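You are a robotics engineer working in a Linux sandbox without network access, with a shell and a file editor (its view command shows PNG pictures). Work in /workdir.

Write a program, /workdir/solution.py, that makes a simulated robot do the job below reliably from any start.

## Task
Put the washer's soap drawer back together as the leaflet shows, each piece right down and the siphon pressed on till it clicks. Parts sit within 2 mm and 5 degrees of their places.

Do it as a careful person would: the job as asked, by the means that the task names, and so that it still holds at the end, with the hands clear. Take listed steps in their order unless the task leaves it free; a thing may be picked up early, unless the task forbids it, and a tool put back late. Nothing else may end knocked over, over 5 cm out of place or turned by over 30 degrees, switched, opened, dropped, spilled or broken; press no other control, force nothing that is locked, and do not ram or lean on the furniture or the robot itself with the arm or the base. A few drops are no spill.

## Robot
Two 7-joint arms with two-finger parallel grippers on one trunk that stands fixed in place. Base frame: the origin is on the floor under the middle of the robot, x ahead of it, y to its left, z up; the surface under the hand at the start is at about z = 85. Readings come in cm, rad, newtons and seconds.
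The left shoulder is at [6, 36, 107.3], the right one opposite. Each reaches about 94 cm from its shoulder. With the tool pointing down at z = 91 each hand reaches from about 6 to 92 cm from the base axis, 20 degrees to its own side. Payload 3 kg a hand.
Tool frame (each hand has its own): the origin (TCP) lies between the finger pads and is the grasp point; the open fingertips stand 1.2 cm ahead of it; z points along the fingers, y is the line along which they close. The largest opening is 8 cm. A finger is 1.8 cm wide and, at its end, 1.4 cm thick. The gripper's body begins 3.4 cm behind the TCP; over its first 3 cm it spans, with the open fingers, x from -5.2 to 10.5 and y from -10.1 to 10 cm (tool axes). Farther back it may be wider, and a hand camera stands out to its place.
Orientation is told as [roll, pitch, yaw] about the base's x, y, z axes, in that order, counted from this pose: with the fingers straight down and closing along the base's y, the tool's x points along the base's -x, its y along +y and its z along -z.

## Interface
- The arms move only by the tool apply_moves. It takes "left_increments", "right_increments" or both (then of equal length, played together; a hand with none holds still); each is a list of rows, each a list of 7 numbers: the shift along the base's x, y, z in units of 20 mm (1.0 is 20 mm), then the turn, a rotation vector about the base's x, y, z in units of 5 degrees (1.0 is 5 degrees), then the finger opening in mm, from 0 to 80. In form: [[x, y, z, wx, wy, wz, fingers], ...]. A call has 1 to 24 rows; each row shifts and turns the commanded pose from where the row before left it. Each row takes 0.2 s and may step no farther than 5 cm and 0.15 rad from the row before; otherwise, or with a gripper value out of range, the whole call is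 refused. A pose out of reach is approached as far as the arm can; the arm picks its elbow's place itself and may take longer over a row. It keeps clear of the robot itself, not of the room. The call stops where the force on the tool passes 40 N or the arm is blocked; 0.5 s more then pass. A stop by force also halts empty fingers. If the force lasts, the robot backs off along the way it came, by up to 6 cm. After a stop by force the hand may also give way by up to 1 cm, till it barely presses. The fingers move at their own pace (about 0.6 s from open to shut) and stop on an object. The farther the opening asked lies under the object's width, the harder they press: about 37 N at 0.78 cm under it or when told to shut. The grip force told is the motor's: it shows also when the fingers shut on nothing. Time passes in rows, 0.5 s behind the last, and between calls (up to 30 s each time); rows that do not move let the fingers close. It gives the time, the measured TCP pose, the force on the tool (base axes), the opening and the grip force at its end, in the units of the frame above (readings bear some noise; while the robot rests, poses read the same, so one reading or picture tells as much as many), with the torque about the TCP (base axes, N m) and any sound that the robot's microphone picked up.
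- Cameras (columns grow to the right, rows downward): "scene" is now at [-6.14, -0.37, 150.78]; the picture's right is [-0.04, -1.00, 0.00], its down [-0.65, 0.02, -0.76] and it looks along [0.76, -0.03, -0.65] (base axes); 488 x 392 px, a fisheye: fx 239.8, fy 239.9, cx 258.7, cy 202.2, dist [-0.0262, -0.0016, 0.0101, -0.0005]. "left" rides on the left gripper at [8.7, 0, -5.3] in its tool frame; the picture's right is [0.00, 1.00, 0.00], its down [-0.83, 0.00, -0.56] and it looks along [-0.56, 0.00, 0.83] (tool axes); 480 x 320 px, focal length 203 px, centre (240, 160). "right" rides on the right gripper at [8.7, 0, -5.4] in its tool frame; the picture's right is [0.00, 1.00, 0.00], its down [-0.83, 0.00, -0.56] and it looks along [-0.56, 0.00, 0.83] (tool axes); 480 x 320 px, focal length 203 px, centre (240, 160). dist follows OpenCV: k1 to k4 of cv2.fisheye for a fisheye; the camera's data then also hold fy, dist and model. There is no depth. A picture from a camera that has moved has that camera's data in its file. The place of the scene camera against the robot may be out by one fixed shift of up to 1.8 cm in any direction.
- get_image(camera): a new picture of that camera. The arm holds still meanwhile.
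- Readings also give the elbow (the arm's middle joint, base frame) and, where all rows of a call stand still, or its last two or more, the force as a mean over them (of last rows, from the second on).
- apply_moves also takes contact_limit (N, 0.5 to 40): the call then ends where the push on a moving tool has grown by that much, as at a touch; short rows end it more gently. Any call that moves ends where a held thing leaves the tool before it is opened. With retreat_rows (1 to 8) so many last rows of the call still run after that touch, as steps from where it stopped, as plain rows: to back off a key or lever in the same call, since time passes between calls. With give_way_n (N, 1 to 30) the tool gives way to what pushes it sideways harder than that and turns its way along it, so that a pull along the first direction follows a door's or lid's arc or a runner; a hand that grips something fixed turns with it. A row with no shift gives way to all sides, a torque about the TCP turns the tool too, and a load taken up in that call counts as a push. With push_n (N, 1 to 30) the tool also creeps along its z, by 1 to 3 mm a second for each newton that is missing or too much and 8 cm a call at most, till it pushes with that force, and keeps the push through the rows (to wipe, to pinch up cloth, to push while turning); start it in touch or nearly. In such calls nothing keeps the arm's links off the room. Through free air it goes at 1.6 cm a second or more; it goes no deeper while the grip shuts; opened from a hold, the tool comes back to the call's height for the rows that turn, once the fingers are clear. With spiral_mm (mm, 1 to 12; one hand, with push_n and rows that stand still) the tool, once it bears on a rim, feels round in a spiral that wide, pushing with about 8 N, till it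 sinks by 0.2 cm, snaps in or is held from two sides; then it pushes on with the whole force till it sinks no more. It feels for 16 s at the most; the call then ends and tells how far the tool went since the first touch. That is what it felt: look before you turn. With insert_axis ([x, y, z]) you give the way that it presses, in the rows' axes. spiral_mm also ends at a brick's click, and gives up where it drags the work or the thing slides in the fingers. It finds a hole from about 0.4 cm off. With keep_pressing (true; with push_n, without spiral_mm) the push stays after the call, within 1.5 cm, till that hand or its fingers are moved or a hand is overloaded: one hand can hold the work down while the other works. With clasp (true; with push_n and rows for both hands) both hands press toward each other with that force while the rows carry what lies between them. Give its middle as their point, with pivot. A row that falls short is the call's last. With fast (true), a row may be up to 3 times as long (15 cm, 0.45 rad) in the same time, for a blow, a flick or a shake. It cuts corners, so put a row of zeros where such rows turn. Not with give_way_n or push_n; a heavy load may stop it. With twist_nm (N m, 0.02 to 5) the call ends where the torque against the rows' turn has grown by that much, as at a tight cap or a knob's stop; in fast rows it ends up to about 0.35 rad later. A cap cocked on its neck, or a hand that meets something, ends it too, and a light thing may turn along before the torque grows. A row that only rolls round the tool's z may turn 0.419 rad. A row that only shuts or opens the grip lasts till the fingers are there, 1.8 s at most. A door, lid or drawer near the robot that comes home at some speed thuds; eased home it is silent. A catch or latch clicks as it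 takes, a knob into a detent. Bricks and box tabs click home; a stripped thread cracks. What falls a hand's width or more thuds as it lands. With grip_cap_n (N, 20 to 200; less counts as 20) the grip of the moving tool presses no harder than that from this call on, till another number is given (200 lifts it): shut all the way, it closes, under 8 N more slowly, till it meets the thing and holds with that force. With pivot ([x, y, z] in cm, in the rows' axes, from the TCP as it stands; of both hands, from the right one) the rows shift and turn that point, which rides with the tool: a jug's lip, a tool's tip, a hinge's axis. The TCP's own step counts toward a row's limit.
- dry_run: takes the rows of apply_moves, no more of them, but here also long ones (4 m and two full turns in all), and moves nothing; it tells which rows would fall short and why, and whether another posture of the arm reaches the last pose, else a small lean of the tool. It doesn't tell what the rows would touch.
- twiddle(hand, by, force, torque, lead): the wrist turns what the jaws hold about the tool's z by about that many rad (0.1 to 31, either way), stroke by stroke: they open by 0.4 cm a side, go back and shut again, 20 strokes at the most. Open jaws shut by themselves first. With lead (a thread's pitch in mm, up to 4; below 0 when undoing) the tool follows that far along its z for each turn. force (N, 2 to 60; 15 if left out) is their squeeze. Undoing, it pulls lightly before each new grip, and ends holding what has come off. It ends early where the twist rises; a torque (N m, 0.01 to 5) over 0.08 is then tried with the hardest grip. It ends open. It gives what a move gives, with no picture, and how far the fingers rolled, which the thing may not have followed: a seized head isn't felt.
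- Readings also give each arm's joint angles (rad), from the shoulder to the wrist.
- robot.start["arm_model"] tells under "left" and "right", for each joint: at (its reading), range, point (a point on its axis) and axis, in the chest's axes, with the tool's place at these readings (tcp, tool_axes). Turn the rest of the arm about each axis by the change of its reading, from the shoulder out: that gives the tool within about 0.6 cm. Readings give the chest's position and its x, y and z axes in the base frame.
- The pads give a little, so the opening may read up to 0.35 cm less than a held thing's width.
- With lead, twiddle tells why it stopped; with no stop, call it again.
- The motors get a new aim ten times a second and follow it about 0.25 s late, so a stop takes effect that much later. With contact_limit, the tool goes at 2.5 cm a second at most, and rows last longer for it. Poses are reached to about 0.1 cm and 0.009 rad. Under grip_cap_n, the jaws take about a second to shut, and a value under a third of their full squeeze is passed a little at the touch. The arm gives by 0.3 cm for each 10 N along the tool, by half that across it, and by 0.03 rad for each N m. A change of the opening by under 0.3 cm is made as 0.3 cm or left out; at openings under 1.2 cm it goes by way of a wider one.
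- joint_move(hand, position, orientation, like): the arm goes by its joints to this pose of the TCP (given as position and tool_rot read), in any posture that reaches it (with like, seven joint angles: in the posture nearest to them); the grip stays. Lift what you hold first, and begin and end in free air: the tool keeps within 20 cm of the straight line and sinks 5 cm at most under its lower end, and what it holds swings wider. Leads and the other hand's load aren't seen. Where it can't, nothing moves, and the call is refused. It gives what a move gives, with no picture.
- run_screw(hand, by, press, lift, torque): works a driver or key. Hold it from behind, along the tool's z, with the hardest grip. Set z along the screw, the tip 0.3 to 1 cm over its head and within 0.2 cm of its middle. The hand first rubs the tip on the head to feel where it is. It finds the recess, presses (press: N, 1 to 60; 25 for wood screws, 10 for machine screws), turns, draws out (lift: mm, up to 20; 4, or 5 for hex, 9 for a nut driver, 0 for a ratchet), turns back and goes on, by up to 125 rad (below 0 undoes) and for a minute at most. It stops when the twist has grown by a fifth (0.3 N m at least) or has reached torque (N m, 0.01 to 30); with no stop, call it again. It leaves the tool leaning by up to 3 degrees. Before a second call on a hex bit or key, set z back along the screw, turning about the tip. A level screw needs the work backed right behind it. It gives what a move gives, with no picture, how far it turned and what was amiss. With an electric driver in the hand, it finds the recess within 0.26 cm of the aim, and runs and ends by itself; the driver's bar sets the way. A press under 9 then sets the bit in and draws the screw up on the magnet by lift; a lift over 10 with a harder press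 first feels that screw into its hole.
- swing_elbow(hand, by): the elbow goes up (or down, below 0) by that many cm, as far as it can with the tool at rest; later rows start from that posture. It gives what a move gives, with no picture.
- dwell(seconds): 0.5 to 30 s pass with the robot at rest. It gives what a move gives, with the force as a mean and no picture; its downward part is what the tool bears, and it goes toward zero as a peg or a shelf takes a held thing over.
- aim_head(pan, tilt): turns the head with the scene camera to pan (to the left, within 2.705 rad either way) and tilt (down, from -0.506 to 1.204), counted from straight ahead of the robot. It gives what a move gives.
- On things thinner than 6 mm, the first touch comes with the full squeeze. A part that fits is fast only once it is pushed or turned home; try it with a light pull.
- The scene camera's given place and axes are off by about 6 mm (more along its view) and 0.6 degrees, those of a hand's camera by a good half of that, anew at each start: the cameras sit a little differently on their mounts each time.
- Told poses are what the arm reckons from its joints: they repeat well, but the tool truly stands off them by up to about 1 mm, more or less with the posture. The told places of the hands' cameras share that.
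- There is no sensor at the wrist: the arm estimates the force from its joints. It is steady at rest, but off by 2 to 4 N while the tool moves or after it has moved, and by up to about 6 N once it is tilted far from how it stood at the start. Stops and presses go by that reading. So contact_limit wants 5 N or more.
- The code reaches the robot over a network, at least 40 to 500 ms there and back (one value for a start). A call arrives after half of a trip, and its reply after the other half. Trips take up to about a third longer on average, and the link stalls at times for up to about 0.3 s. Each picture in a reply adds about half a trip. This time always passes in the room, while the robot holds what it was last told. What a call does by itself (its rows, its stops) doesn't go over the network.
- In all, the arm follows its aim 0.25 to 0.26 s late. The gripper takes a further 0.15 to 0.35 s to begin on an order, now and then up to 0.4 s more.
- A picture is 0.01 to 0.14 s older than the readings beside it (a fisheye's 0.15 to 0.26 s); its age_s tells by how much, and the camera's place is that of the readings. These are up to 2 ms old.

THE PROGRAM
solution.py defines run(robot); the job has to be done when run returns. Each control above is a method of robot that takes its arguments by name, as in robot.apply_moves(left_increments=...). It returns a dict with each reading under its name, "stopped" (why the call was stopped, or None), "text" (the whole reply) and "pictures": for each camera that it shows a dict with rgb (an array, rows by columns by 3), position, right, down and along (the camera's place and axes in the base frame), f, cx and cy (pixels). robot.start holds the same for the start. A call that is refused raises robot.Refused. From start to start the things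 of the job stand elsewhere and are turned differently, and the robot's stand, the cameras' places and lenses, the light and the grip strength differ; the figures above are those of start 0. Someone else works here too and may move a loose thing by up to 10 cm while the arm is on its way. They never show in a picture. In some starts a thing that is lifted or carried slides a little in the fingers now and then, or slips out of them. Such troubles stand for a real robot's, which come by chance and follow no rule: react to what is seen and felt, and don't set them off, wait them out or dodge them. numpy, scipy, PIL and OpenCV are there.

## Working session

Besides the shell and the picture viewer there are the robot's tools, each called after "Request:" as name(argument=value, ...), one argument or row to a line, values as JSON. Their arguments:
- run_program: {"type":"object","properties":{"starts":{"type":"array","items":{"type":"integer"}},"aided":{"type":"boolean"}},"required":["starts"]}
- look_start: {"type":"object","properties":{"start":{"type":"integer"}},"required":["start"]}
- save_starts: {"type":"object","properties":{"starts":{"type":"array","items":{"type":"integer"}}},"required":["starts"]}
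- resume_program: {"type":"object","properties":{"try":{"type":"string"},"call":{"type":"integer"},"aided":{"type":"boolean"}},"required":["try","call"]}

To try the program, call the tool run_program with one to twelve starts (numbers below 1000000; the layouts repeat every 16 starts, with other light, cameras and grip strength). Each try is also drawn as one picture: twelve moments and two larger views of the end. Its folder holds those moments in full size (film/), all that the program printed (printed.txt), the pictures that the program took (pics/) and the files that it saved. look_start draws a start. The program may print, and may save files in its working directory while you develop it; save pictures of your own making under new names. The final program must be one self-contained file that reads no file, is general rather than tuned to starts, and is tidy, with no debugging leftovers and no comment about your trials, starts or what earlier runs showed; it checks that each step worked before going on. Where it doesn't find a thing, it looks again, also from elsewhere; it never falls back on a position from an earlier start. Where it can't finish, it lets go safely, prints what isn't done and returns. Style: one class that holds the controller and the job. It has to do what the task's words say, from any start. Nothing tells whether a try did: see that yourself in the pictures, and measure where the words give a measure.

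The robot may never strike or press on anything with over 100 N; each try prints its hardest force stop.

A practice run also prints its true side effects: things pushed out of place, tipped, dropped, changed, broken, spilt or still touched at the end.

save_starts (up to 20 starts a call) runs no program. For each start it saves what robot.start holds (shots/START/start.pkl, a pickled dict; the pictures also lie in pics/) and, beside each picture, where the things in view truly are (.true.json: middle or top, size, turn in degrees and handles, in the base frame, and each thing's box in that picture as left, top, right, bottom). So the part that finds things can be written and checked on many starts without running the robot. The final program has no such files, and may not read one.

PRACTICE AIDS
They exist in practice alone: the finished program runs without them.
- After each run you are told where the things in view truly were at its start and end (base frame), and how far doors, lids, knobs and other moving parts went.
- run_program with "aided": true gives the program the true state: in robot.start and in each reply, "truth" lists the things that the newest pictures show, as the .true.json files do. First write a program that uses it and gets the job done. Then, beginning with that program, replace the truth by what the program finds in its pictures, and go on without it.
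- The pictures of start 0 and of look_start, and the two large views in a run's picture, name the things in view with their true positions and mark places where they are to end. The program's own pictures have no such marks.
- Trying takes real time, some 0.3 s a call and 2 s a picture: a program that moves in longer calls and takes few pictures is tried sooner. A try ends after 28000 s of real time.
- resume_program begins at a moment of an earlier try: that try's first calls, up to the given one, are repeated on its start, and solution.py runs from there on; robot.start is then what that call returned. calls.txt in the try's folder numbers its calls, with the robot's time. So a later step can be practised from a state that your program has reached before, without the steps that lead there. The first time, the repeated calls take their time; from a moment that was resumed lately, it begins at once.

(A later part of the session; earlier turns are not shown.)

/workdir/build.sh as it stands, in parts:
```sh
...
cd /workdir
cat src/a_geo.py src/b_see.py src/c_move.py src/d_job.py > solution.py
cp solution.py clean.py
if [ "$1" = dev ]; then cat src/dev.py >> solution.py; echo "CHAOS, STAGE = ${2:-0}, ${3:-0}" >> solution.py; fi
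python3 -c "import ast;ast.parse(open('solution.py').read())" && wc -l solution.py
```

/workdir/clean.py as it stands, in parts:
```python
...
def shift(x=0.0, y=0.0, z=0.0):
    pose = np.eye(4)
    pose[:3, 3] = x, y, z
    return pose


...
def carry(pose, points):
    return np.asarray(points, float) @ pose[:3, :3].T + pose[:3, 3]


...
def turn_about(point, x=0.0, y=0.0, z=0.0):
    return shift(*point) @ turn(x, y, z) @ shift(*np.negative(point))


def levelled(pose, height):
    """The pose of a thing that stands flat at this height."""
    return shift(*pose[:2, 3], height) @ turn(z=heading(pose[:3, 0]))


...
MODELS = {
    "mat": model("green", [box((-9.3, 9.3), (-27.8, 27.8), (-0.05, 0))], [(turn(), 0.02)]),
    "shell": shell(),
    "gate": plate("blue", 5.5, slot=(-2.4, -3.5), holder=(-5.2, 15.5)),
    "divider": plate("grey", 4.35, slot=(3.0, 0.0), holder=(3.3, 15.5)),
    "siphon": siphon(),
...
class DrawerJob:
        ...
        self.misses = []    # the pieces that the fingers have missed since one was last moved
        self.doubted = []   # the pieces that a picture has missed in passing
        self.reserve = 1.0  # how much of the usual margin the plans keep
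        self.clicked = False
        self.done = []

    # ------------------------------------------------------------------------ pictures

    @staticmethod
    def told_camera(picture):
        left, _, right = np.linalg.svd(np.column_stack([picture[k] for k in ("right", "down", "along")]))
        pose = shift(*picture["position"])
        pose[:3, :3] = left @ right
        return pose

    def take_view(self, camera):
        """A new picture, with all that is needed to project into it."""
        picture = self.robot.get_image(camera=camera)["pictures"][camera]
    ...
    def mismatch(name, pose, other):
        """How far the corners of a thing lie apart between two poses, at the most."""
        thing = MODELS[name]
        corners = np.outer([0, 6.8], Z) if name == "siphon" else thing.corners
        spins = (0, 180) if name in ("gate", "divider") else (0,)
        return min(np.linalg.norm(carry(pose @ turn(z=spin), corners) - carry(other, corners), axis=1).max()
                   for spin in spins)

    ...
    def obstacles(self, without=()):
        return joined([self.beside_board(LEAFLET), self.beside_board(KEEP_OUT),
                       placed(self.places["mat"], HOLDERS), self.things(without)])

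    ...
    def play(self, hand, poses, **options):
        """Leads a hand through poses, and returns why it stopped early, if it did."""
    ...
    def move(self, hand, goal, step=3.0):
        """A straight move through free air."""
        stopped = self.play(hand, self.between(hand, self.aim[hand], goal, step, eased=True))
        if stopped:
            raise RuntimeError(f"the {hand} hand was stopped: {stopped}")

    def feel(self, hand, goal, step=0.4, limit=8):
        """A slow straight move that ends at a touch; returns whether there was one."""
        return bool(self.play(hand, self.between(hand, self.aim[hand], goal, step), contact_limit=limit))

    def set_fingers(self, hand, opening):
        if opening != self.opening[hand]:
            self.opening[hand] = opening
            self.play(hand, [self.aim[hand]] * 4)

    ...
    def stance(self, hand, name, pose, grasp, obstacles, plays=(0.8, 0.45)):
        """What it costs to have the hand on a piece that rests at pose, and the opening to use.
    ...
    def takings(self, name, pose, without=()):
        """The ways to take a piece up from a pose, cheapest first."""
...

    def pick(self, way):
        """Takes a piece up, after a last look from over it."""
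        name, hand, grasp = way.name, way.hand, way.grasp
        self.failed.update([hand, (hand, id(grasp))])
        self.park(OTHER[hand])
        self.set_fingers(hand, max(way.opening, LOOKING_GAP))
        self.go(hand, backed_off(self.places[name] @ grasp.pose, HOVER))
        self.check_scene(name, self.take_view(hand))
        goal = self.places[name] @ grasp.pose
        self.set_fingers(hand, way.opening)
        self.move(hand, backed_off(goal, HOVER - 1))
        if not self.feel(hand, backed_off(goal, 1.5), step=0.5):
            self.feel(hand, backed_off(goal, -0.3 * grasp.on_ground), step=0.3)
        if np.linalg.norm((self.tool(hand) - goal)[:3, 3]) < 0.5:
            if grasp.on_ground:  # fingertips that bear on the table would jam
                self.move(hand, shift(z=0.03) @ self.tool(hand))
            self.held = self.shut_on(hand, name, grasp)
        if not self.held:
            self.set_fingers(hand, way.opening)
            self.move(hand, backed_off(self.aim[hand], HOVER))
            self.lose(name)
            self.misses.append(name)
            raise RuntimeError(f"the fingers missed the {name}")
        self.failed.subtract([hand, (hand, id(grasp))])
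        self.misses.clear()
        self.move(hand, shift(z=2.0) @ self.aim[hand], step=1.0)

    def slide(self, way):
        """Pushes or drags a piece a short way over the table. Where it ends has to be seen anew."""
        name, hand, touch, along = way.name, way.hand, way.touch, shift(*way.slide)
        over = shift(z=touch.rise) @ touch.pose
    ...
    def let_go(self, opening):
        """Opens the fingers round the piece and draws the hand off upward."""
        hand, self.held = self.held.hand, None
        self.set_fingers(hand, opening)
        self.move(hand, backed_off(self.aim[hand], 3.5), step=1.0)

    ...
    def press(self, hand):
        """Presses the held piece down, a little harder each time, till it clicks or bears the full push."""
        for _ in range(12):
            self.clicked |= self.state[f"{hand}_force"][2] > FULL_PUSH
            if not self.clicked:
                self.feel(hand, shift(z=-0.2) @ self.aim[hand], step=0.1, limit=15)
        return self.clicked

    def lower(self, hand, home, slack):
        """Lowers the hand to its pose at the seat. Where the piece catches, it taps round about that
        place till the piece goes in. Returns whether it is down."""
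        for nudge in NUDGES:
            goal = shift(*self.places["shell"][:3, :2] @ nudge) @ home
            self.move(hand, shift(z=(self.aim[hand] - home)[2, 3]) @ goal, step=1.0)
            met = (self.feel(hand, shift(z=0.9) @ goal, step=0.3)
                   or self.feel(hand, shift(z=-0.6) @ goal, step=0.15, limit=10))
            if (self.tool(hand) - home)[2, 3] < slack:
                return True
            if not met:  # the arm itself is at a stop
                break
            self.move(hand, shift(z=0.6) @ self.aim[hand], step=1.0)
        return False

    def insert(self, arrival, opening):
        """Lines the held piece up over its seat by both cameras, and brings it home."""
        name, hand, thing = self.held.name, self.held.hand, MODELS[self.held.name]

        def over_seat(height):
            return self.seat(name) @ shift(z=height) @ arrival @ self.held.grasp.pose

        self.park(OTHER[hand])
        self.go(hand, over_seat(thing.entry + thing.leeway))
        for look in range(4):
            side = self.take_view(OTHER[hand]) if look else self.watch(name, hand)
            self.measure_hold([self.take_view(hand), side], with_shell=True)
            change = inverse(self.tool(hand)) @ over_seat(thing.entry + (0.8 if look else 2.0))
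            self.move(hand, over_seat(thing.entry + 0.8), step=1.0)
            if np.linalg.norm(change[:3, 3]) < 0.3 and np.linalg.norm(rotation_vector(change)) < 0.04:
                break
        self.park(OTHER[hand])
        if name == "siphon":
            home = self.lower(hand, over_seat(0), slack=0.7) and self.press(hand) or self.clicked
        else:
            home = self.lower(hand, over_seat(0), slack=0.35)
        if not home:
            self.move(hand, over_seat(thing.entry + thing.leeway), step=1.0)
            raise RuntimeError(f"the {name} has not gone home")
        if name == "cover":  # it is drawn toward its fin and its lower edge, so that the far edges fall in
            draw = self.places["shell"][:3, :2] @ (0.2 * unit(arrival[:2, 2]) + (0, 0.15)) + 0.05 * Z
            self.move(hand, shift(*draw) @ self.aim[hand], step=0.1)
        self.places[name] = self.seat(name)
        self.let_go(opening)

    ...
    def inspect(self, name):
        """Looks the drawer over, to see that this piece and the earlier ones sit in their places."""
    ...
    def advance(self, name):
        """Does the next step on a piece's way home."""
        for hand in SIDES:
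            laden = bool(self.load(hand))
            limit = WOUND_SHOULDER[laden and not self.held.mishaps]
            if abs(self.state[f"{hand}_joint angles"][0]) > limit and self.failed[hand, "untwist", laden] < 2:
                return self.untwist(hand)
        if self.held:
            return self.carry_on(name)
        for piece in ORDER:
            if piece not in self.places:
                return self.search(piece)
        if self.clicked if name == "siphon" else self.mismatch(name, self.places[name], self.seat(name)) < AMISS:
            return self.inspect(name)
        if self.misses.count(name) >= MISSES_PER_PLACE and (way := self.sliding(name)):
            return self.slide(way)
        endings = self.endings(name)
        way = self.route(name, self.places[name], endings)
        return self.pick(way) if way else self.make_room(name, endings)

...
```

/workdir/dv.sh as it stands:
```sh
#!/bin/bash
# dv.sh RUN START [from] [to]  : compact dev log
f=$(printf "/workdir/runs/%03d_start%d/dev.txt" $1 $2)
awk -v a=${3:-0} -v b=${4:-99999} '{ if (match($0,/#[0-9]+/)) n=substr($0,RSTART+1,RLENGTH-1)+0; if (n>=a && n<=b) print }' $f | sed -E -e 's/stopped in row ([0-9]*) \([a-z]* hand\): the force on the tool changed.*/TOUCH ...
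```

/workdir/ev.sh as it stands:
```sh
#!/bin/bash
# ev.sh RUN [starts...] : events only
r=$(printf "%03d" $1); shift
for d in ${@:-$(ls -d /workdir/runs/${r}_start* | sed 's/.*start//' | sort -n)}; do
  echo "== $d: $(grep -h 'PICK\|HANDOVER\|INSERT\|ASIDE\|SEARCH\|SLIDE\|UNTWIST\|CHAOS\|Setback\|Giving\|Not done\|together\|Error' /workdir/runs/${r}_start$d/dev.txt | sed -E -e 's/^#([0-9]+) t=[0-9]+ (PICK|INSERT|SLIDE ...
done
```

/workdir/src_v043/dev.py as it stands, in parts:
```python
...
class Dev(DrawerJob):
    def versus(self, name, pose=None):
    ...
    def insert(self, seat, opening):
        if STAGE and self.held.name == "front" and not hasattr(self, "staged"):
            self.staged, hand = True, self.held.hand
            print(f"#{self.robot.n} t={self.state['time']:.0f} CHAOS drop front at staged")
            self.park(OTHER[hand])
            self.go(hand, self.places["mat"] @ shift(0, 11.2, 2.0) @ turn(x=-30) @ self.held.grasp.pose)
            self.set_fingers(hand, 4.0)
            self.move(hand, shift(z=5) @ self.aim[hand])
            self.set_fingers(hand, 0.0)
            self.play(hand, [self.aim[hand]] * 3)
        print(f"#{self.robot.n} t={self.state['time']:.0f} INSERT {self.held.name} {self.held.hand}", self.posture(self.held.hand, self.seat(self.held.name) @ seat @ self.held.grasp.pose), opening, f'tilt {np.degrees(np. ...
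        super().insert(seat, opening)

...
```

```bash
cd /workdir && cp -r src src_v045 && python3 - <<'EOF'
import re
p='src/d_job.py'
s=open(p).read()

s=s.replace('''    @staticmethod
    def touch(points, slide''','''    def catching(self, name):
        """For a flat piece that has caught on its way down, a way to take hold of it and push it on; else None."""
        pose, seat = self.places[name], self.seat(name)
        home = levelled(pose, seat[2, 3])
        if (name in ("gate", "divider", "front") and self.failed[name, "caught"] < 2 and pose[2, 2] > 0.95
                and 0.3 < (pose - seat)[2, 3] < MODELS[name].entry - 0.5 and self.mismatch(name, home, seat) < 0.8):
            for way in self.takings(name, pose):
                cost, release = self.stance(way.hand, name, home, way.grasp, self.obstacles([name]), plays=(0.6, 0.25))
                if way.grasp.final and cost < np.inf:
                    return Record(**vars(way), release=release)
        return None

    @staticmethod
    def touch(points, slide''')

s=s.replace('''    def pick(self, way):
        """Takes a piece up, after a last look from over it."""
''','''    def grip(self, way):
        """Takes hold of a piece, after a last look from over it."""
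''')
s=s.replace('''        self.misses.clear()
        self.move(hand, shift(z=2.0) @ self.aim[hand], step=1.0)
''','''        self.misses.clear()

    def pick(self, way):
        self.grip(way)
        self.move(way.hand, shift(z=2.0) @ self.aim[way.hand], step=1.0)
''')

s=s.replace('''    def insert(self, arrival, opening):
''','''    def bring_home(self, home):
        """Takes the hand down to its pose at the seat. A piece that does not get there is drawn out again."""
        name, hand, thing = self.held.name, self.held.hand, MODELS[self.held.name]
        if name == "siphon":
            down = self.lower(hand, home, slack=0.7) and self.press(hand) or self.clicked
        else:
            down = self.lower(hand, home, slack=0.35)
        if not down:
            self.move(hand, shift(z=thing.entry + thing.leeway) @ home, step=1.0)
            raise RuntimeError(f"the {name} has not gone home")

    def push_on(self, way):
        """Levels a piece that has caught, and pushes it home: lifted as it is, it would take the shell along."""
        name, hand = way.name, way.hand
        self.failed[name, "caught"] += 1
        self.grip(way)
        home = levelled(self.places[name], self.seat(name)[2, 3]) @ self.held.grasp.pose
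        self.feel(hand, shift(z=0.4 * (self.aim[hand] - home)[2, 3]) @ home, step=0.15)
        self.bring_home(home)
        self.places[name] = self.seat(name)
        self.let_go(way.release)

    def insert(self, arrival, opening):
''')
s=s.replace('''        if name == "siphon":
            home = self.lower(hand, over_seat(0), slack=0.7) and self.press(hand) or self.clicked
        else:
            home = self.lower(hand, over_seat(0), slack=0.35)
        if not home:
            self.move(hand, over_seat(thing.entry + thing.leeway), step=1.0)
            raise RuntimeError(f"the {name} has not gone home")
        if name == "cover":''','''        self.bring_home(over_seat(0))
        if name == "cover":''')
s=s.replace('''            return self.inspect(name)
        if self.misses''','''            return self.inspect(name)
        if way := self.catching(name):
            return self.push_on(way)
        if self.misses''')
open(p,'w').write(s)

p='src/dev.py'
s=open(p).read()
s=s.replace('''        if STAGE and self.held.name == "front" and not hasattr''','''        if STAGE == 1 and self.held.name == "front" and not hasattr''')
s=s.replace('''    def lower(self, hand, home, slack):
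        n = self.robot.n
''','''    def push_on(self, way):
        print(f"#{self.robot.n} t={self.state['time']:.0f} PUSHON {way.name} {way.hand}", self.versus(way.name))
        super().push_on(way)

    def lower(self, hand, home, slack):
        name = self.held.name
        if STAGE == 2 and name in ("front", "gate", "divider") and not hasattr(self, "staged" + name):
            setattr(self, "staged" + name, True)
            dice = np.random.default_rng(int(abs(self.robot.start["head pan, tilt"][0]) * 1e4) + len(name))
            up, sign = dice.uniform(2.0, 3.2), dice.choice((-1, 1))
            if not self.feel(hand, shift(z=up) @ home, step=0.3):
                print(f"#{self.robot.n} t={self.state['time']:.0f} CHAOS drop {name} at wedge {up:.1f}")
                about = carry(self.seat(name), (0, 0, (up + 4.8) / 2))
                for _ in range(1):
                    self.feel(hand, shift(z=-0.2) @ turn_about(about, *sign * 10 * self.seat(name)[:3, 1]) @ self.aim[hand], step=0.4, limit=14)
                self.set_fingers(hand, self.held.grasp.width + 1.2)
                self.move(hand, shift(z=5) @ self.aim[hand])
                self.set_fingers(hand, 0.0)
                self.play(hand, [self.aim[hand]] * 3)
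        n = self.robot.n
''')
open(p,'w').write(s)
EOF
sed -i 's/|SLIDE\\|UNTWIST/|SLIDE\\|PUSHON\\|UNTWIST/' ev.sh; diff src_v045/d_job.py src/d_job.py | head -90; ./build.sh dev 0 2; awk 'length>120' clean.py | wc -l
```

```text
265a266,277
>     def catching(self, name):
>         """For a flat piece that has caught on its way down, a way to take hold of it and push it on; else None."""
>         pose, seat = self.places[name], self.seat(name)
>         home = levelled(pose, seat[2, 3])
>         if (name in ("gate", "divider", "front") and self.failed[name, "caught"] < 2 and pose[2, 2] > 0.95
>                 and 0.3 < (pose - seat)[2, 3] < MODELS[name].entry - 0.5 and self.mismatch(name, home, seat) < 0.8):
>             for way in self.takings(name, pose):
>                 cost, release = self.stance(way.hand, name, home, way.grasp, self.obstacles([name]), plays=(0.6, 0.25))
>                 if way.grasp.final and cost < np.inf:
>                     return Record(**vars(way), release=release)
>         return None
> 
384,385c396,397
<     def pick(self, way):
<         """Takes a piece up, after a last look from over it."""
---
>     def grip(self, way):
>         """Takes hold of a piece, after a last look from over it."""
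409c421,424
<         self.move(hand, shift(z=2.0) @ self.aim[hand], step=1.0)
---
> 
>     def pick(self, way):
>         self.grip(way)
>         self.move(way.hand, shift(z=2.0) @ self.aim[way.hand], step=1.0)
557a573,594
>     def bring_home(self, home):
>         """Takes the hand down to its pose at the seat. A piece that does not get there is drawn out again."""
>         name, hand, thing = self.held.name, self.held.hand, MODELS[self.held.name]
>         if name == "siphon":
>             down = self.lower(hand, home, slack=0.7) and self.press(hand) or self.clicked
>         else:
>             down = self.lower(hand, home, slack=0.35)
>         if not down:
>             self.move(hand, shift(z=thing.entry + thing.leeway) @ home, step=1.0)
>             raise RuntimeError(f"the {name} has not gone home")
> 
>     def push_on(self, way):
>         """Levels a piece that has caught, and pushes it home: lifted as it is, it would take the shell along."""
>         name, hand = way.name, way.hand
>         self.failed[name, "caught"] += 1
>         self.grip(way)
>         home = levelled(self.places[name], self.seat(name)[2, 3]) @ self.held.grasp.pose
>         self.feel(hand, shift(z=0.4 * (self.aim[hand] - home)[2, 3]) @ home, step=0.15)
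>         self.bring_home(home)
>         self.places[name] = self.seat(name)
>         self.let_go(way.release)
> 
575,581c612
<         if name == "siphon":
<             home = self.lower(hand, over_seat(0), slack=0.7) and self.press(hand) or self.clicked
<         else:
<             home = self.lower(hand, over_seat(0), slack=0.35)
<         if not home:
<             self.move(hand, over_seat(thing.entry + thing.leeway), step=1.0)
<             raise RuntimeError(f"the {name} has not gone home")
---
>         self.bring_home(over_seat(0))
643a675,676
>         if way := self.catching(name):
>             return self.push_on(way)
1995 solution.py
0
```

Request:
run_program(
  starts=[11,4,7],
  aided=true,
)

```text
start 11: the program ran to its end; ended at 864 s after 463 calls; force stops 0; side effects: none; picture: runs/050_start11/film.png
truly, at the start (base frame, cm): liquid gate middle [55.3, 16.5, 89.4], turned -90.0 degrees; drawer divider middle [63.8, 16.5, 89.4], turned -90.0 degrees; softener cover middle [54.7, -17.4, 87.3], turned 178.0 degrees; drawer front middle [60.7, 21.8, 89.6], turned -72.0 degrees; softener siphon middle [61.7, -25.1, 87.0], turned -149.0 degrees; button press lever middle [84.3, -15.1, 114.2], turned to -0.0 degrees (shut 0.0, open 45.0); laundry brush middle [56.0, 38.0, 87.1], turned -80.0 degrees; soap drawer shell middle [60.5, -0.2, 88.6], turned -90.0 degrees; press ram middle [85.0, -12.0, 99.8], slid to -0.0 (shut 0.0, open 5.2); drawer kit board middle [60.5, 1.0, 86.2], turned -90.0 degrees; leaflet middle [76.7, 15.0, 99.7], turned -90.0 degrees; ultrasonic timer middle [80.7, -36.5, 89.6], turned to 0.0 degrees (shut 0.0, open 270.0); laundry soap bar middle [56.0, 55.0, 86.7], turned -75.0 degrees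; button blank middle [56.0, -48.0, 85.9], turned -90.0 degrees; belt buckle middle [60.5, -49.0, 85.7], turned -90.0 degrees
truly, at the end (base frame, cm): liquid gate middle [58.2, -3.7, 89.8], turned -90.0 degrees; drawer divider middle [63.4, -0.2, 89.8], turned -90.0 degrees; softener cover middle [63.5, -5.5, 91.7], turned -90.0 degrees; drawer front middle [60.5, 10.3, 89.8], turned -90.0 degrees; softener siphon middle [63.5, -7.4, 90.1], turned -37.0 degrees; laundry brush middle [56.0, 38.0, 87.1], turned -80.0 degrees; button blank middle [56.0, -48.0, 85.9], turned -90.0 degrees; laundry soap bar middle [56.0, 55.0, 86.7], turned -75.0 degrees; button blank middle [56.0, -52.0, 85.9], turned -90.0 degrees; button tray middle [58.0, -52.0, 86.2], turned -90.0 degrees; button blank middle [56.0, -56.0, 85.9], turned -90.0 degrees; belt buckle middle [60.5, -49.0, 85.7], turned -90.0 degrees; belt buckle middle [60.5, -55.0, 85.7], turned -90.0 degrees; ink pad middle [56.5, -68.0, 85.8], turned -90.0 degrees; plastic jug middle [58.0, 70.9, 91.3], turned 90.0 degrees; ultrasonic timer middle [80.7, -36.5, 89.6], turned to 0.0 degrees (shut 0.0, open 270.0)
truly, parts that move: button press lever turns from 0 (shut) to 45 (open) degrees: -0 at the start, -0 to -0 on the way, -0 at the end; press ram slides from 0 (shut) to 52 (open) mm: -0 at the start, -0 to -0 on the way, -0 at the end; ultrasonic timer turns from 0 (shut) to 270 (open) degrees: 0 at the start, 0 to 0 on the way, 0 at the end; laundry scale tare button slides from 0 (shut) to 2 (open) mm: -0 at the start, -0 to -0 on the way, -0 at the end; sealer arm turns from -28 (shut) to 0 (open) degrees: -28 at the start, -28 to -28 on the way, -28 at the end; till key 1 slides from 0 (shut) to 3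 (open) mm: -0 at the start, -0 to -0 on the way, -0 at the end; till key 4 slides from 0 (shut) to 3 (open) mm: -0 at the start, -0 to -0 on the way, -0 at the end; till key 2 slides from 0 (shut) to 3 (open) mm: -0 at the start, -0 to -0 on the way, -0 at the end
[88] Setback: the gate has slipped out of the fingers.
[147] Setback: the divider has slipped out of the fingers.
[228] Setback: the siphon has slid in the fingers.
[248] Setback: the siphon has slid, and the hands would meet.
[433] Setback: the front has slipped out of the fingers.
[463] The drawer is back together.
[463] cpu 82 calls 463 pictures 81

start 4: the program ran to its end; ended at 753 s after 423 calls; force stops 0; side effects: none; picture: runs/050_start4/film.png
truly, at the start (base frame, cm): liquid gate middle [60.3, 6.5, 89.4], turned -90.0 degrees; drawer divider middle [68.8, 6.5, 89.4], turned -90.0 degrees; softener cover middle [64.8, -35.1, 87.3], turned -104.0 degrees; drawer front middle [54.7, 10.0, 89.4], turned -86.0 degrees; softener siphon middle [73.6, -24.4, 87.0], turned 134.0 degrees; leaflet middle [81.7, 5.0, 99.7], turned -90.0 degrees; laundry brush middle [61.0, 28.0, 87.1], turned -80.0 degrees; print key middle [91.0, 32.0, 95.7], slid to -0.0 (shut 0.0, open 0.3); soap drawer shell middle [65.5, -10.2, 88.6], turned -90.0 degrees; button press lever middle [89.3, -25.1, 114.2], turned to -0.0 degrees (shut 0.0, open 45.0); laundry soap bar middle [61.0, 45.0, 86.7], turned -75.0 degrees; button blank middle [61.0, -58.0, 85.9], turned -90.0 degrees; drawer kit board middle [65.5, -9.0, 86.2], turned -90.0 degrees; laundry scale tare button middle [78.7, 49.6, 88.1], slid to -0.0 (shut 0.0, open 0.2); belt buckle middle [65.5, -59.0, 85.7], turned -90.0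 degrees; press ram middle [90.0, -22.0, 99.8], slid to -0.0 (shut 0.0, open 5.2)
truly, at the end (base frame, cm): liquid gate middle [63.1, -13.5, 89.8], turned -93.0 degrees; drawer divider middle [68.6, -10.3, 89.8], turned -93.0 degrees; softener cover middle [68.3, -15.6, 91.7], turned -93.0 degrees; drawer front middle [66.3, 0.4, 89.8], turned -93.0 degrees; softener siphon middle [68.2, -17.5, 90.1], turned 165.0 degrees; laundry brush middle [61.0, 28.0, 87.1], turned -80.0 degrees; button blank middle [61.0, -58.0, 85.9], turned -90.0 degrees; laundry soap bar middle [61.0, 45.0, 86.7], turned -75.0 degrees; button blank middle [61.0, -62.0, 85.9], turned -90.0 degrees; button tray middle [63.0, -62.0, 86.2], turned -90.0 degrees; button blank middle [61.0, -66.0, 85.9], turned -90.0 degrees; belt buckle middle [65.5, -59.0, 85.7], turned -90.0 degrees; belt buckle middle [65.5, -65.0, 85.7], turned -90.0 degrees; ink pad middle [61.5, -78.0, 85.8], turned -90.0 degrees; plastic jug middle [63.0, 60.9, 91.3], turned 90.0 degrees; ultrasonic timer middle [85.7, -46.5, 89.6], turned to 0.0 degrees (shut 0.0, open 270.0)
truly, parts that move: print key slides from 0 (shut) to 3 (open) mm: -0 at the start, -0 to -0 on the way, -0 at the end; button press lever turns from 0 (shut) to 45 (open) degrees: -0 at the start, -0 to -0 on the way, -0 at the end; laundry scale tare button slides from 0 (shut) to 2 (open) mm: -0 at the start, -0 to -0 on the way, -0 at the end; press ram slides from 0 (shut) to 52 (open) mm: -0 at the start, -0 to -0 on the way, -0 at the end; ultrasonic timer turns from 0 (shut) to 270 (open) degrees: 0 at the start, 0 to 0 on the way, 0 at the end; sealer arm turns from -28 (shut) to 0 (open) degrees: -28 at the start, -28 to -28 on the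 way, -28 at the end; printer switch turns from 0 (shut) to 50 (open) degrees: -0 at the start, -0 to -0 on the way, -0 at the end
[90] Setback: the gate has slipped out of the fingers.
[146] Setback: the divider has slipped out of the fingers.
[395] Setback: the front has slipped out of the fingers.
[423] The drawer is back together.
[423] cpu 70 calls 423 pictures 73

start 7: the program ran to its end; ended at 957 s after 492 calls; force stops 0; side effects: none; picture: runs/050_start7/film.png
truly, at the start (base frame, cm): liquid gate middle [65.3, 16.5, 89.4], turned -90.0 degrees; drawer divider middle [73.8, 16.5, 89.4], turned -90.0 degrees; softener cover middle [72.5, -20.5, 87.3], turned 12.0 degrees; drawer front middle [64.1, 23.8, 89.6], turned 124.0 degrees; softener siphon middle [82.1, -19.3, 86.4], turned 116.0 degrees; soap drawer shell middle [70.5, -0.2, 88.6], turned -90.0 degrees; laundry brush middle [66.0, 38.0, 87.1], turned -80.0 degrees; drawer kit board middle [70.5, 1.0, 86.2], turned -90.0 degrees; leaflet middle [86.7, 15.0, 99.7], turned -90.0 degrees; button blank middle [66.0, -48.0, 85.9], turned -90.0 degrees; press ram middle [95.0, -12.0, 99.8], slid to -0.0 (shut 0.0, open 5.2)
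truly, at the end (base frame, cm): liquid gate middle [68.4, -3.7, 89.8], turned -87.0 degrees; drawer divider middle [73.5, 0.0, 89.8], turned -87.0 degrees; softener cover middle [73.7, -5.0, 91.7], turned -87.0 degrees; drawer front middle [69.9, 10.4, 89.8], turned -87.0 degrees; softener siphon middle [73.9, -7.1, 90.1], turned 91.0 degrees; laundry brush middle [66.0, 38.0, 87.1], turned -80.0 degrees; button blank middle [66.0, -48.0, 85.9], turned -90.0 degrees; laundry soap bar middle [66.0, 55.0, 86.7], turned -75.0 degrees; button blank middle [66.0, -52.0, 85.9], turned -90.0 degrees; button tray middle [68.0, -52.0, 86.2], turned -90.0 degrees; button blank middle [66.0, -56.0, 85.9], turned -90.0 degrees; belt buckle middle [70.5, -49.0, 85.7], turned -90.0 degrees; belt buckle middle [70.5, -55.0, 85.7], turned -90.0 degrees; ink pad middle [66.5, -68.0, 85.8], turned -90.0 degrees; plastic jug middle [68.0, 70.9, 91.3], turned 90.0 degrees
truly, parts that move: press ram slides from 0 (shut) to 52 (open) mm: -0 at the start, -0 to -0 on the way, -0 at the end; laundry scale tare button slides from 0 (shut) to 2 (open) mm: -0 at the start, -0 to -0 on the way, -0 at the end; button press lever turns from 0 (shut) to 45 (open) degrees: -0 at the start, -0 to -0 on the way, -0 at the end; ultrasonic timer turns from 0 (shut) to 270 (open) degrees: 0 at the start, 0 to 0 on the way, 0 at the end; sealer arm turns from -28 (shut) to 0 (open) degrees: -28 at the start, -28 to -28 on the way, -28 at the end; printer switch turns from 0 (shut) to 50 (open) degrees: -0 at the start, -0 to -0 on the way, -0 at the end; till drawer slides from 0 (shut) to 140 (open) mm: 0 at the start, 0 to 0 on the way, 0 at the end; sealer heat dial turns from 0 (shut) to 240 (open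) degrees: 0 at the start, 0 to 0 on the way, 0 at the end
[88] Setback: the gate has slipped out of the fingers.
[146] Setback: the divider has slipped out of the fingers.
[214] Setback: not where it was: siphon.
[463] Setback: the front has slipped out of the fingers.
[492] The drawer is back together.
[492] cpu 132 calls 492 pictures 83
```

```bash
cd /workdir && W=900 ./ev.sh 50; ./dv.sh 50 11 425 463 | head -40; ./dv.sh 50 7 455 492 | head -40
```

```text
== 4: 56Pgat-l 70Igat-l 85DROP-gat wedge 2.3 (gate slip) 90SEARCH 116Pdiv-l 129Idiv-l 141DROP-div wedge 2.7 (divider slip) 146SEARCH 192Pdiv-l 206Idiv-l 236Psip-r 251HO 272Isip-l 312Pcov-r 326Icov-r 362Pfro-l 376Ifro-l 390DROP-fro wedge 2.4 (front slip) 395SEARCH DONE 
== 7: 55Pgat-l 68Igat-l 83DROP-gat wedge 2.8 (gate slip) 88SEARCH 115Pdiv-l 129Idiv-l 141DROP-div wedge 2.4 (divider slip) 146SEARCH 162Pdiv-l 175Idiv-l 205Psip-r (not where it was: siphon) 214SEARCH 230SLIDE-sip-r 259SEARCH 272Psip-r 285ASIDE 292SEARCH 307Psip-r 319HO 340Isip-l 380Pcov-r 395Icov-r 428Pfro-l 443Ifro-l 458DROP-fro wedge 2.6 (front slip) 463SEARCH DONE 
== 11: 55Pgat-l 68Igat-l 83DROP-gat wedge 3.0 (gate slip) 88SEARCH 116Pdiv-l 130Idiv-l 142DROP-div wedge 3.1 (divider slip) 147SEARCH 205Psip-r 219HO (siphon has slid in the fingers) 228HO (siphon has slid in the fingers) 237UNTWIST 240HO (siphon has slid, and the hands would meet) 248ASIDE 259SEARCH 275Psip-r 288HO 307Isip-l 344Pcov-r 358Icov-r 395Pfro-l 409UNTWIST 412Ifro-l 428DROP-fro wedge 2.0 (front slip) 433SEARCH DONE 
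 #428 left [60.66, 10.63, 95.1] F[0.4, 0.3, -1.3] gap 1.57 
#428 t=791 CHAOS drop front at wedge 2.0
 #429 left [59.77, 10.61, 95.28] F[4.2, 2.4, 7.2] gap 1.57 
Setback: the front has slipped out of the fingers.
#433 t=802 SEARCH front
 #448 fit 1x4 0.61 shell y-89.8 t0.8 e [0.11 0.01 -0.21] y-90.0 t0
 #448 fit 37x4 0.77 front y-89.7 t1.0 e [0.11 0.07 -0.2] y-90.0 t1
 #448 fit 10x4 0.77 front y-89.7 t0.9 e [0.11 0.07 -0.18] y-90.0 t1
 #460 fit 1x3 0.68 gate y-89.6 t0.2 e [0.05 0.06 -0.17] y-90.0 t0
 #460 fit 5x3 0.69 gate y-89.0 t0.8 e [0.09 0.05 -0.18] y-90.0 t0
 #460 fit 1x3 0.69 gate y-89.2 t0.3 e [0.06 0.06 -0.17] y-90.0 t0
 #460 fit 1x3 0.48 divider y-89.9 t0.2 e [0.19 0.05 -0.25] y-90.0 t0
 #460 fit 5x3 0.48 divider y-90.6 t1.2 e [0.25 0.06 -0.14] y-90.0 t0
 #460 fit 1x3 0.50 divider y-90.1 t0.2 e [0.22 0.04 -0.25] y-90.0 t0
 #460 fit 1x3 0.83 cover y-89.7 t0.3 e [0.2 0.07 -0.06] y-90.0 t0
 #460 fit 5x3 0.84 cover y-89.7 t0.9 e [0.2 0.07 -0.05] y-90.0 t0
 #460 fit 1x3 0.83 cover y-89.7 t0.3 e [0.2 0.07 -0.06] y-90.0 t0
 #460 fit 1x3 0.76 front y-89.8 t0.4 e [0.14 0.11 -0.27] y-90.0 t1
 #460 fit 5x3 0.78 front y-89.7 t1.2 e [0.14 0.09 -0.28] y-90.0 t1
 #460 fit 1x3 0.76 front y-89.8 t0.5 e [0.14 0.11 -0.27] y-90.0 t1
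The drawer is back together.
cpu 82 calls 463 pictures 81
 #458 left [69.86, 10.75, 95.74] F[2.6, -3.0, 0.8] gap 1.57 
#458 t=883 CHAOS drop front at wedge 2.6
 #459 left [70.81, 10.78, 95.8] F[-1.3, 0.1, 6.0] gap 1.57 
Setback: the front has slipped out of the fingers.
#463 t=894 SEARCH front
 #479 fit 1x4 0.63 shell y-86.5 t0.1 e [-0.16 0.01 0.08] y-87.0 t0
 #479 fit 37x4 0.87 front y-86.5 t1.5 e [-0.19 -0.02 0.03] y-87.0 t1
 #479 fit 10x4 0.87 front y-86.5 t1.5 e [-0.19 -0.02 0.04] y-87.0 t1
 #489 fit 1x3 0.79 gate y-86.4 t0.6 e [-0.2 -0.07 0.13] y-87.0 t0
 #489 fit 5x3 0.80 gate y-86.2 t0.9 e [-0.17 -0.06 0.15] y-87.0 t0
 #489 fit 1x3 0.78 gate y-86.2 t0.5 e [-0.19 -0.06 0.14] y-87.0 t0
 #489 fit 1x3 0.52 divider y-86.5 t0.1 e [-0.21 -0.03 0.05] y-87.0 t0
 #489 fit 5x3 0.51 divider y-86.3 t1.1 e [-0.27 0.14 0.25] y-87.0 t0
 #489 fit 1x3 0.52 divider y-86.4 t0.1 e [-0.21 -0.03 0.05] y-87.0 t0
 #489 fit 1x3 0.79 cover y-86.5 t0.2 e [-0.17 -0.07 0.2] y-87.0 t0
 #489 fit 5x3 0.79 cover y-86.4 t0.3 e [-0.17 -0.07 0.2] y-87.0 t0
 #489 fit 1x3 0.79 cover y-86.5 t0.2 e [-0.18 -0.07 0.2] y-87.0 t0
 #489 fit 1x3 0.80 front y-86.5 t0.6 e [-0.18 -0.06 0.06] y-87.0 t1
 #489 fit 5x3 0.80 front y-86.5 t0.7 e [-0.19 -0.06 0.06] y-87.0 t1
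 #489 fit 1x3 0.80 front y-86.5 t0.6 e [-0.18 -0.06 0.06] y-87.0 t1
The drawer is back together.
cpu 132 calls 492 pictures 83
```

```bash
cd /workdir && ./dv.sh 50 7 141 192 | cut -c1-130| head -34; ./dv.sh 50 4 141 194 | grep -v TOUCH | cut -c1-130 | head -24
```

```text
 #141 left [73.14, -0.24, 95.21] F[0.4, -0.5, 1.2] gap 0.26 
#141 t=272 CHAOS drop divider at wedge 2.4
 #142 left [72.34, -0.26, 95.2] F[3.9, -2.4, 5.3] gap 0.26 
Setback: the divider has slipped out of the fingers.
#146 t=282 SEARCH divider
 #162 fit 1x4 0.90 shell y-89.8 t0.1 e [-0.12 0.08 0.02] y-90.0 t0
 #162 fit 22x4 0.60 divider y-88.2 t2.3 e [-0.05 0.09 -0.15] y-90.0 t0
 #162 fit 10x4 0.64 divider y-87.7 t4.5 e [-0.01 0.2 -0.15] y-90.0 t0
#162 t=311 PICK divider left cost 0.2 open 1.9 w 0.3 [73.15 -0.22 92.67 4.58 -22.16 1.49] in piece [-0.12 0. 6.34] [0.34 0. -0.94]
 #168 fit 1x1 0.42 divider y-87.0 t4.5 e [0.05 0.12 -0.15] y-90.0 t0
 #168 fit 1x1 0.86 siphon y60.3 t80.6 e [-0.16 -0.04 0.08] y116.0 t81
 #171 left [73.21, -0.43, 94.12] F[0.6, -2.5, 2.0] gap 1.89 
 #172 left [73.22, -0.33, 92.61] F[0.7, -1.5, 1.3] gap 1.89 
#175 t=338 INSERT divider left [73.2 -0.25 92.85 0.14 -20.16 0.18] 1.5 t0
 #183 fit 1x2 0.62 divider y-89.5 t0.5 e [-0.06 -0.08 -0.02] y-90.0 t3
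 #183 fit 1x2 0.66 divider y-89.5 t2.7 e [-0.05 -0.08 0.01] y-90.0 t3
 hold [0.17 -0.04 -0.24] [-0.09 0.18 -0.32] | divider y-89.4 t0.6 e [-0.11 -0.08 -0.04] y-90.0 t3
 shell y-86.9 t0.1 e [-0.23 -0.02 0.04] y-87.0 t0 0.77
 #186 fit 1x2 0.64 divider y-87.1 t0.2 e [-0.15 -0.05 0.04] y-87.0 t2
 #186 fit 1x2 0.68 divider y-87.0 t1.9 e [-0.11 -0.05 0.01] y-87.0 t2
 hold [-0.06 0.02 -0.02] [0.12 0.12 -0.03] | divider y-87.1 t0.1 e [-0.16 -0.05 -0.] y-87.0 t2
 shell y-86.9 t0.1 e [-0.21 -0.01 0.05] y-87.0 t0 0.76
 #191 left [73.39, 0.01, 93.57] F[1.7, -2.2, 2.5] gap 0.26 
 #192 left [73.35, -0.0, 92.66] F[1.2, -1.3, 3.0] gap 0.26 TOUCH r11
#192 LOWERED True calls 3 off [-0. -0.06 0.02]
 #141 left [68.43, -10.13, 95.4] F[0.8, -0.9, -0.6] gap 0.23 
#141 t=258 CHAOS drop divider at wedge 2.7
 #142 left [69.43, -10.1, 95.38] F[2.1, 0.3, 4.4] gap 0.23 
Setback: the divider has slipped out of the fingers.
#146 t=268 SEARCH divider
 #162 fit 1x4 0.91 shell y-89.3 t0.2 e [0.04 0.1 -0.05] y-90.0 t0
 #162 fit 22x4 0.50 divider y-86.3 t2.9 e [0.2 0.08 -0.14] y-90.0 t0
 #162 fit 10x4 0.51 divider y-85.8 t3.2 e [0.21 0.08 -0.14] y-90.0 t0
 #178 fit 1x4 0.91 shell y-89.3 t0.4 e [0.06 0.1 -0.07] y-90.0 t0
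 #178 fit 22x4 0.39 divider y-89.3 t0.6 e [0.07 0.15 -0.11] y-90.0 t0
 #178 fit 10x4 0.44 divider y-91.7 t2.5 e [0.11 -0.01 -0.3] y-90.0 t0
 #192 fit 1x4 0.73 shell y-89.3 t0.3 e [-0.08 0.04 -0.] y-90.0 t0
 #192 fit 22x4 0.49 divider y-87.3 t0.7 e [0.01 0.11 -0.23] y-90.0 t0
 #192 fit 10x4 0.66 divider y-93.0 t3.6 e [0.01 -0.11 -0.2] y-90.0 t0
#192 t=350 PICK divider left cost 0.2 open 1.9 w 0.3 [68.33 -10.02 92.62 -4.33 -21.13 -2.32] in piece [-0.12 0. 6.34] [0.34 0. -0.
```

```bash
cd /workdir && ls runs/045_start10011 runs/045_start10011/pics | head -20; cat runs/045_start10011/printed.txt | head -12; sed -n '/^3[3-9][0-9]/p' runs/045_start10011/calls.txt | cut -c1-110 | head -5; cat sh.py | head -30
```

```text
runs/045_start10011:
calls.txt
film
film.png
pics
printed.txt
solution.py

runs/045_start10011/pics:
000_left.json
000_left.png
000_right.json
000_right.png
000_scene.json
000_scene.png
009_scene.json
009_scene.png
015_right.json
015_right.png
021_left.json
Setback: the front has slipped out of the fingers.
Setback: the drawer's shell was not where it had been.
Setback: the drawer's shell was not where it had been.
Setback: the drawer's shell was not where it had been.
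Setback: the front has slipped out of the fingers.
Setback: the front has slipped out of the fingers.
Setback: the front has not gone home.
Setback: the drawer's shell was not where it had been.
Setback: the drawer's shell was not where it had been.
Setback: the front has slipped out of the fingers.
Setback: the front has not gone home.
Setback: the drawer's shell was not where it had been.
330 702.3 s apply_moves
331 702.8 s dry_run
332 704.5 s apply_moves
333 705.0 s dry_run
334 710.7 s apply_moves
"""contact sheet of a clean run: sh.py RUNDIR from to [cols] [width]"""
import cv2,numpy as np,glob,sys
d=f'runs/{sys.argv[1]}/pics/'; a,b=int(sys.argv[2]),int(sys.argv[3]); cols=int(sys.argv[4]) if len(sys.argv)>4 else 5; w=int(sys.argv[5]) if len(sys.argv)>5 else 312
num=lambda f:int(f.split('/')[-1].split('_')[0])
fs=[f for f in sorted(glob.glob(d+'*.png'),key=num) if a<=num(f)<=b]; ims=[]
for f in fs:
    im=cv2.resize(np.ascontiguousarray(cv2.imread(f)[::-1,::-1]),(w,w*2//3),interpolation=cv2.INTER_AREA); cv2.putText(im,f.split('/')[-1][:-4],(4,14),0,.5,(0,255,255),2); ims.append(im)
while len(ims)%cols: ims.append(np.zeros_like(ims[0]))
cv2.imwrite('v/a.png',np.vstack([np.hstack(ims[i:i+cols]) for i in range(0,len(ims),cols)])); print(len(fs))
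```

```bash
cd /workdir && ls runs/045_start10011/pics | grep png | tr '\n' ' ' | sed 's/.png//g; s/_left/L/g; s/_right/R/g' | cut -c1-900; grep -n "" runs/045_start10011/calls.txt | sed -n '335,400p' | awk '{printf "%s/%s/%s ", $1,$2,substr($4,1,3)}' | cut -c1-1500
```

```text
000L 000R 000_scene 009_scene 015R 021L 025L 030L 034L 039L 043L 049R 053R 057R 060R 066R 070R 078L 098R 099L 1012L 1016L 1019L 1026R 1041L 1042R 1093L 1094R 1145L 1146R 1148L 1149R 114L 118L 1208R 1212R 1215R 1219R 121L 1225R 1241L 1242R 1262R 1263L 1265R 1266L 127L 1317R 1318L 1320R 1321L 1371R 1372L 1374R 1375L 1435R 1439R 143R 1442R 1446R 144L 1453L 1468R 1469L 1491L 1492R 1494L 1495R 1518R 1521R 1524R 1532L 1549R 1550L 1552R 1553L 157L 1584L 1588L 1593L 1596L 1600L 1603L 1607L 161L 1626L 1630L 1633L 1636L 1639L 1643L 1646L 1650L 1654L 165L 1669R 1670L 1672R 1673L 1724R 1725L 1748L 1752L 1755L 1759L 1762L 1766L 1769L 176R 1773L 1778L 1793R 1794L 1808L 1812L 1815L 1830R 1833R 1837R 1840R 1849R 1852R 1857R 1860R 1872L 1876L 1881L 1884L 192L 193R 217R 218L 220R 221L 240L 245L 248L 255R 273L 274R 276L 277R 295R 298R 303R 310L 326R 327L 351L 354L 359L 363L 367L 381R 382L 387R 390R 395R 39
335:335/712.0/app 336:336/712.5/get 337:337/713.1/get 338:338/714.0/dry 339:339/718.7/app 340:340/719.2/dry 341:341/721.5/app 342:342/721.9/get 343:343/722.6/dry 344:344/727.7/app 345:345/728.2/get 346:346/728.9/dry 347:347/734.6/app 348:348/739.6/app 349:349/740.0/get 350:350/740.6/dry 351:351/746.3/app 352:352/748.6/app 353:353/749.0/get 354:354/750.2/dry 355:355/755.9/app 356:356/756.4/dry 357:357/758.8/app 358:358/760.7/app 359:359/761.1/dry 360:360/766.9/app 361:361/768.3/app 362:362/768.9/get 363:363/769.5/get 364:364/770.3/dry 365:365/773.2/app 366:366/773.6/dry 367:367/775.9/app 368:368/776.3/get 369:369/777.0/dry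 370:370/782.9/app 371:371/784.5/app 372:372/784.9/get 373:373/785.7/dry 374:374/791.4/app 375:375/795.1/app 376:376/795.5/get 377:377/796.2/dry 378:378/802.0/app 379:379/803.5/app 380:380/804.1/get 381:381/805.2/dry 382:382/811.0/app 383:383/813.5/app 384:384/814.1/dry 385:385/817.2/app 386:386/817.7/dry 387:387/823.5/app 388:388/824.8/app 389:389/825.4/get 390:390/826.0/get 391:391/826.8/dry 392:392/829.9/app 393:393/830.4/dry 394:394/832.7/app 395:395/833.1/get 396:396/833.8/dry 397:397/834.3/dry 398:398/834.7/dry 399:399/835.1/dry 400:400/835.5/dry 
```

```bash
cd /workdir && ls runs/045_start10011/pics | grep png | sed 's/.png//g; s/_left/L/g; s/_right/R/g' | sort -n | awk -F'[LR_]' '$1>380 && $1<640' | tr '\n' ' '; python3 sh.py 045_start10011 440 560 4 390
```

```text
381R 382L 387R 390R 395R 399R 408R 409L 415R 419R 423R 427R 437R 438L 443R 482R 486R 489R 494R 500L 517R 521R 524R 528R 537L 553L 557L 560L 564L 573L 588R 589L 14
```

View /workdir/v/a.png

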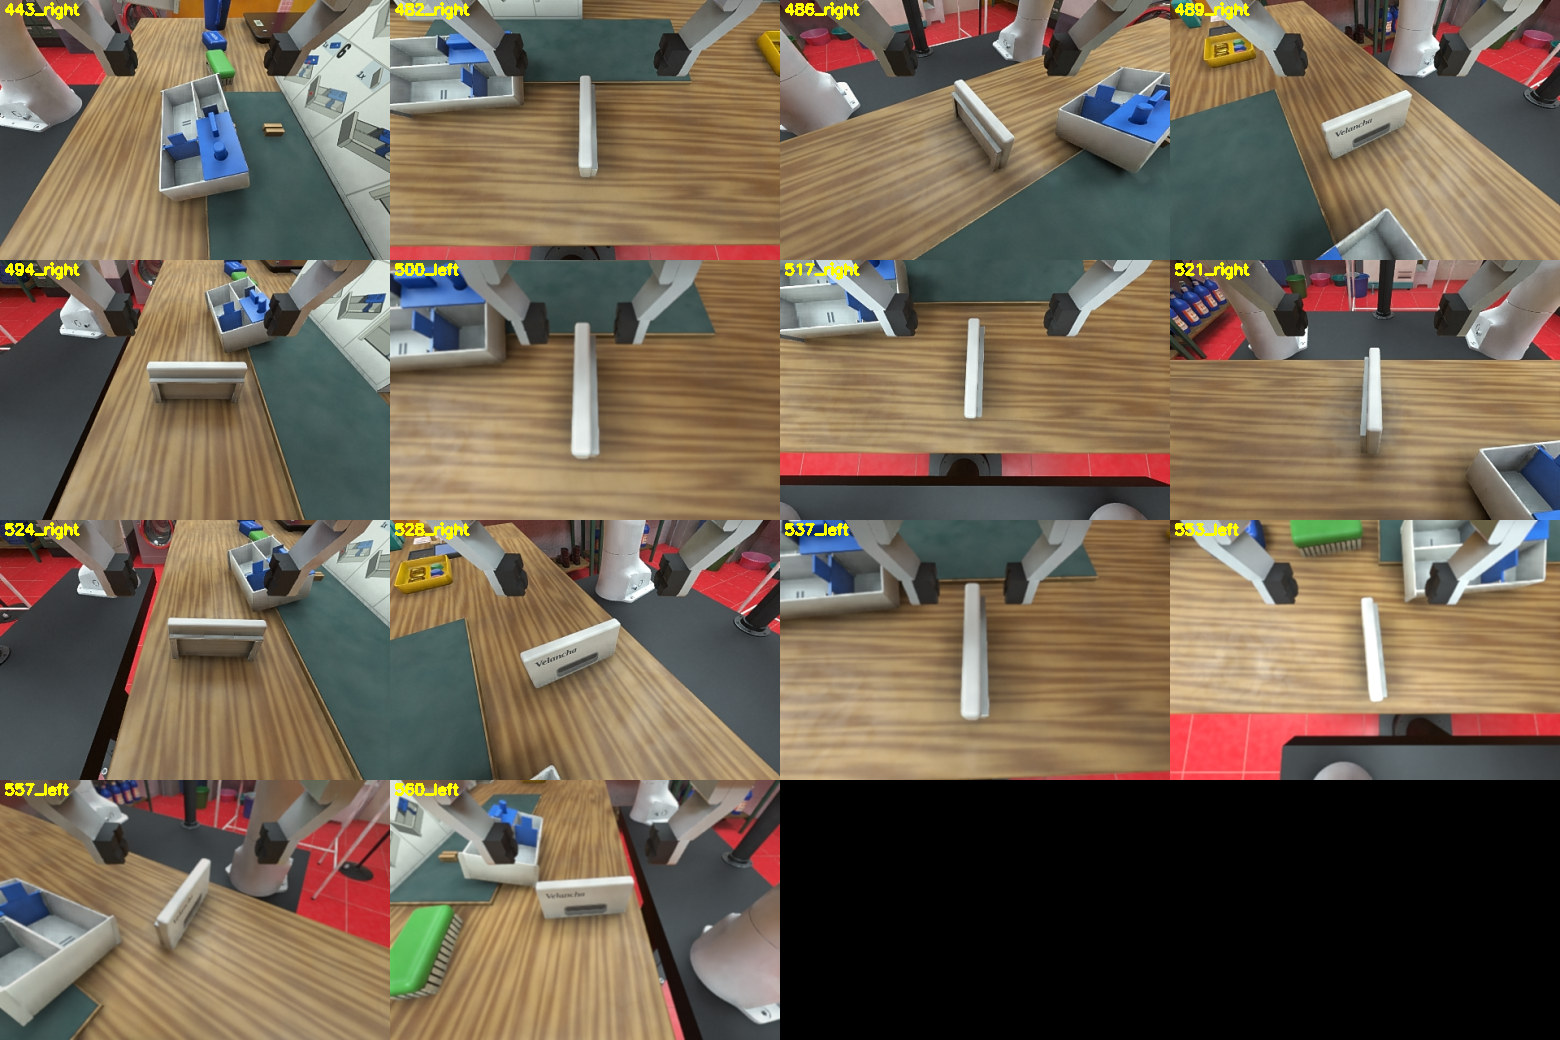

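```bash
cd /workdir && python3 sh.py 045_start10011 326 382 3 520
```

```text
9
```

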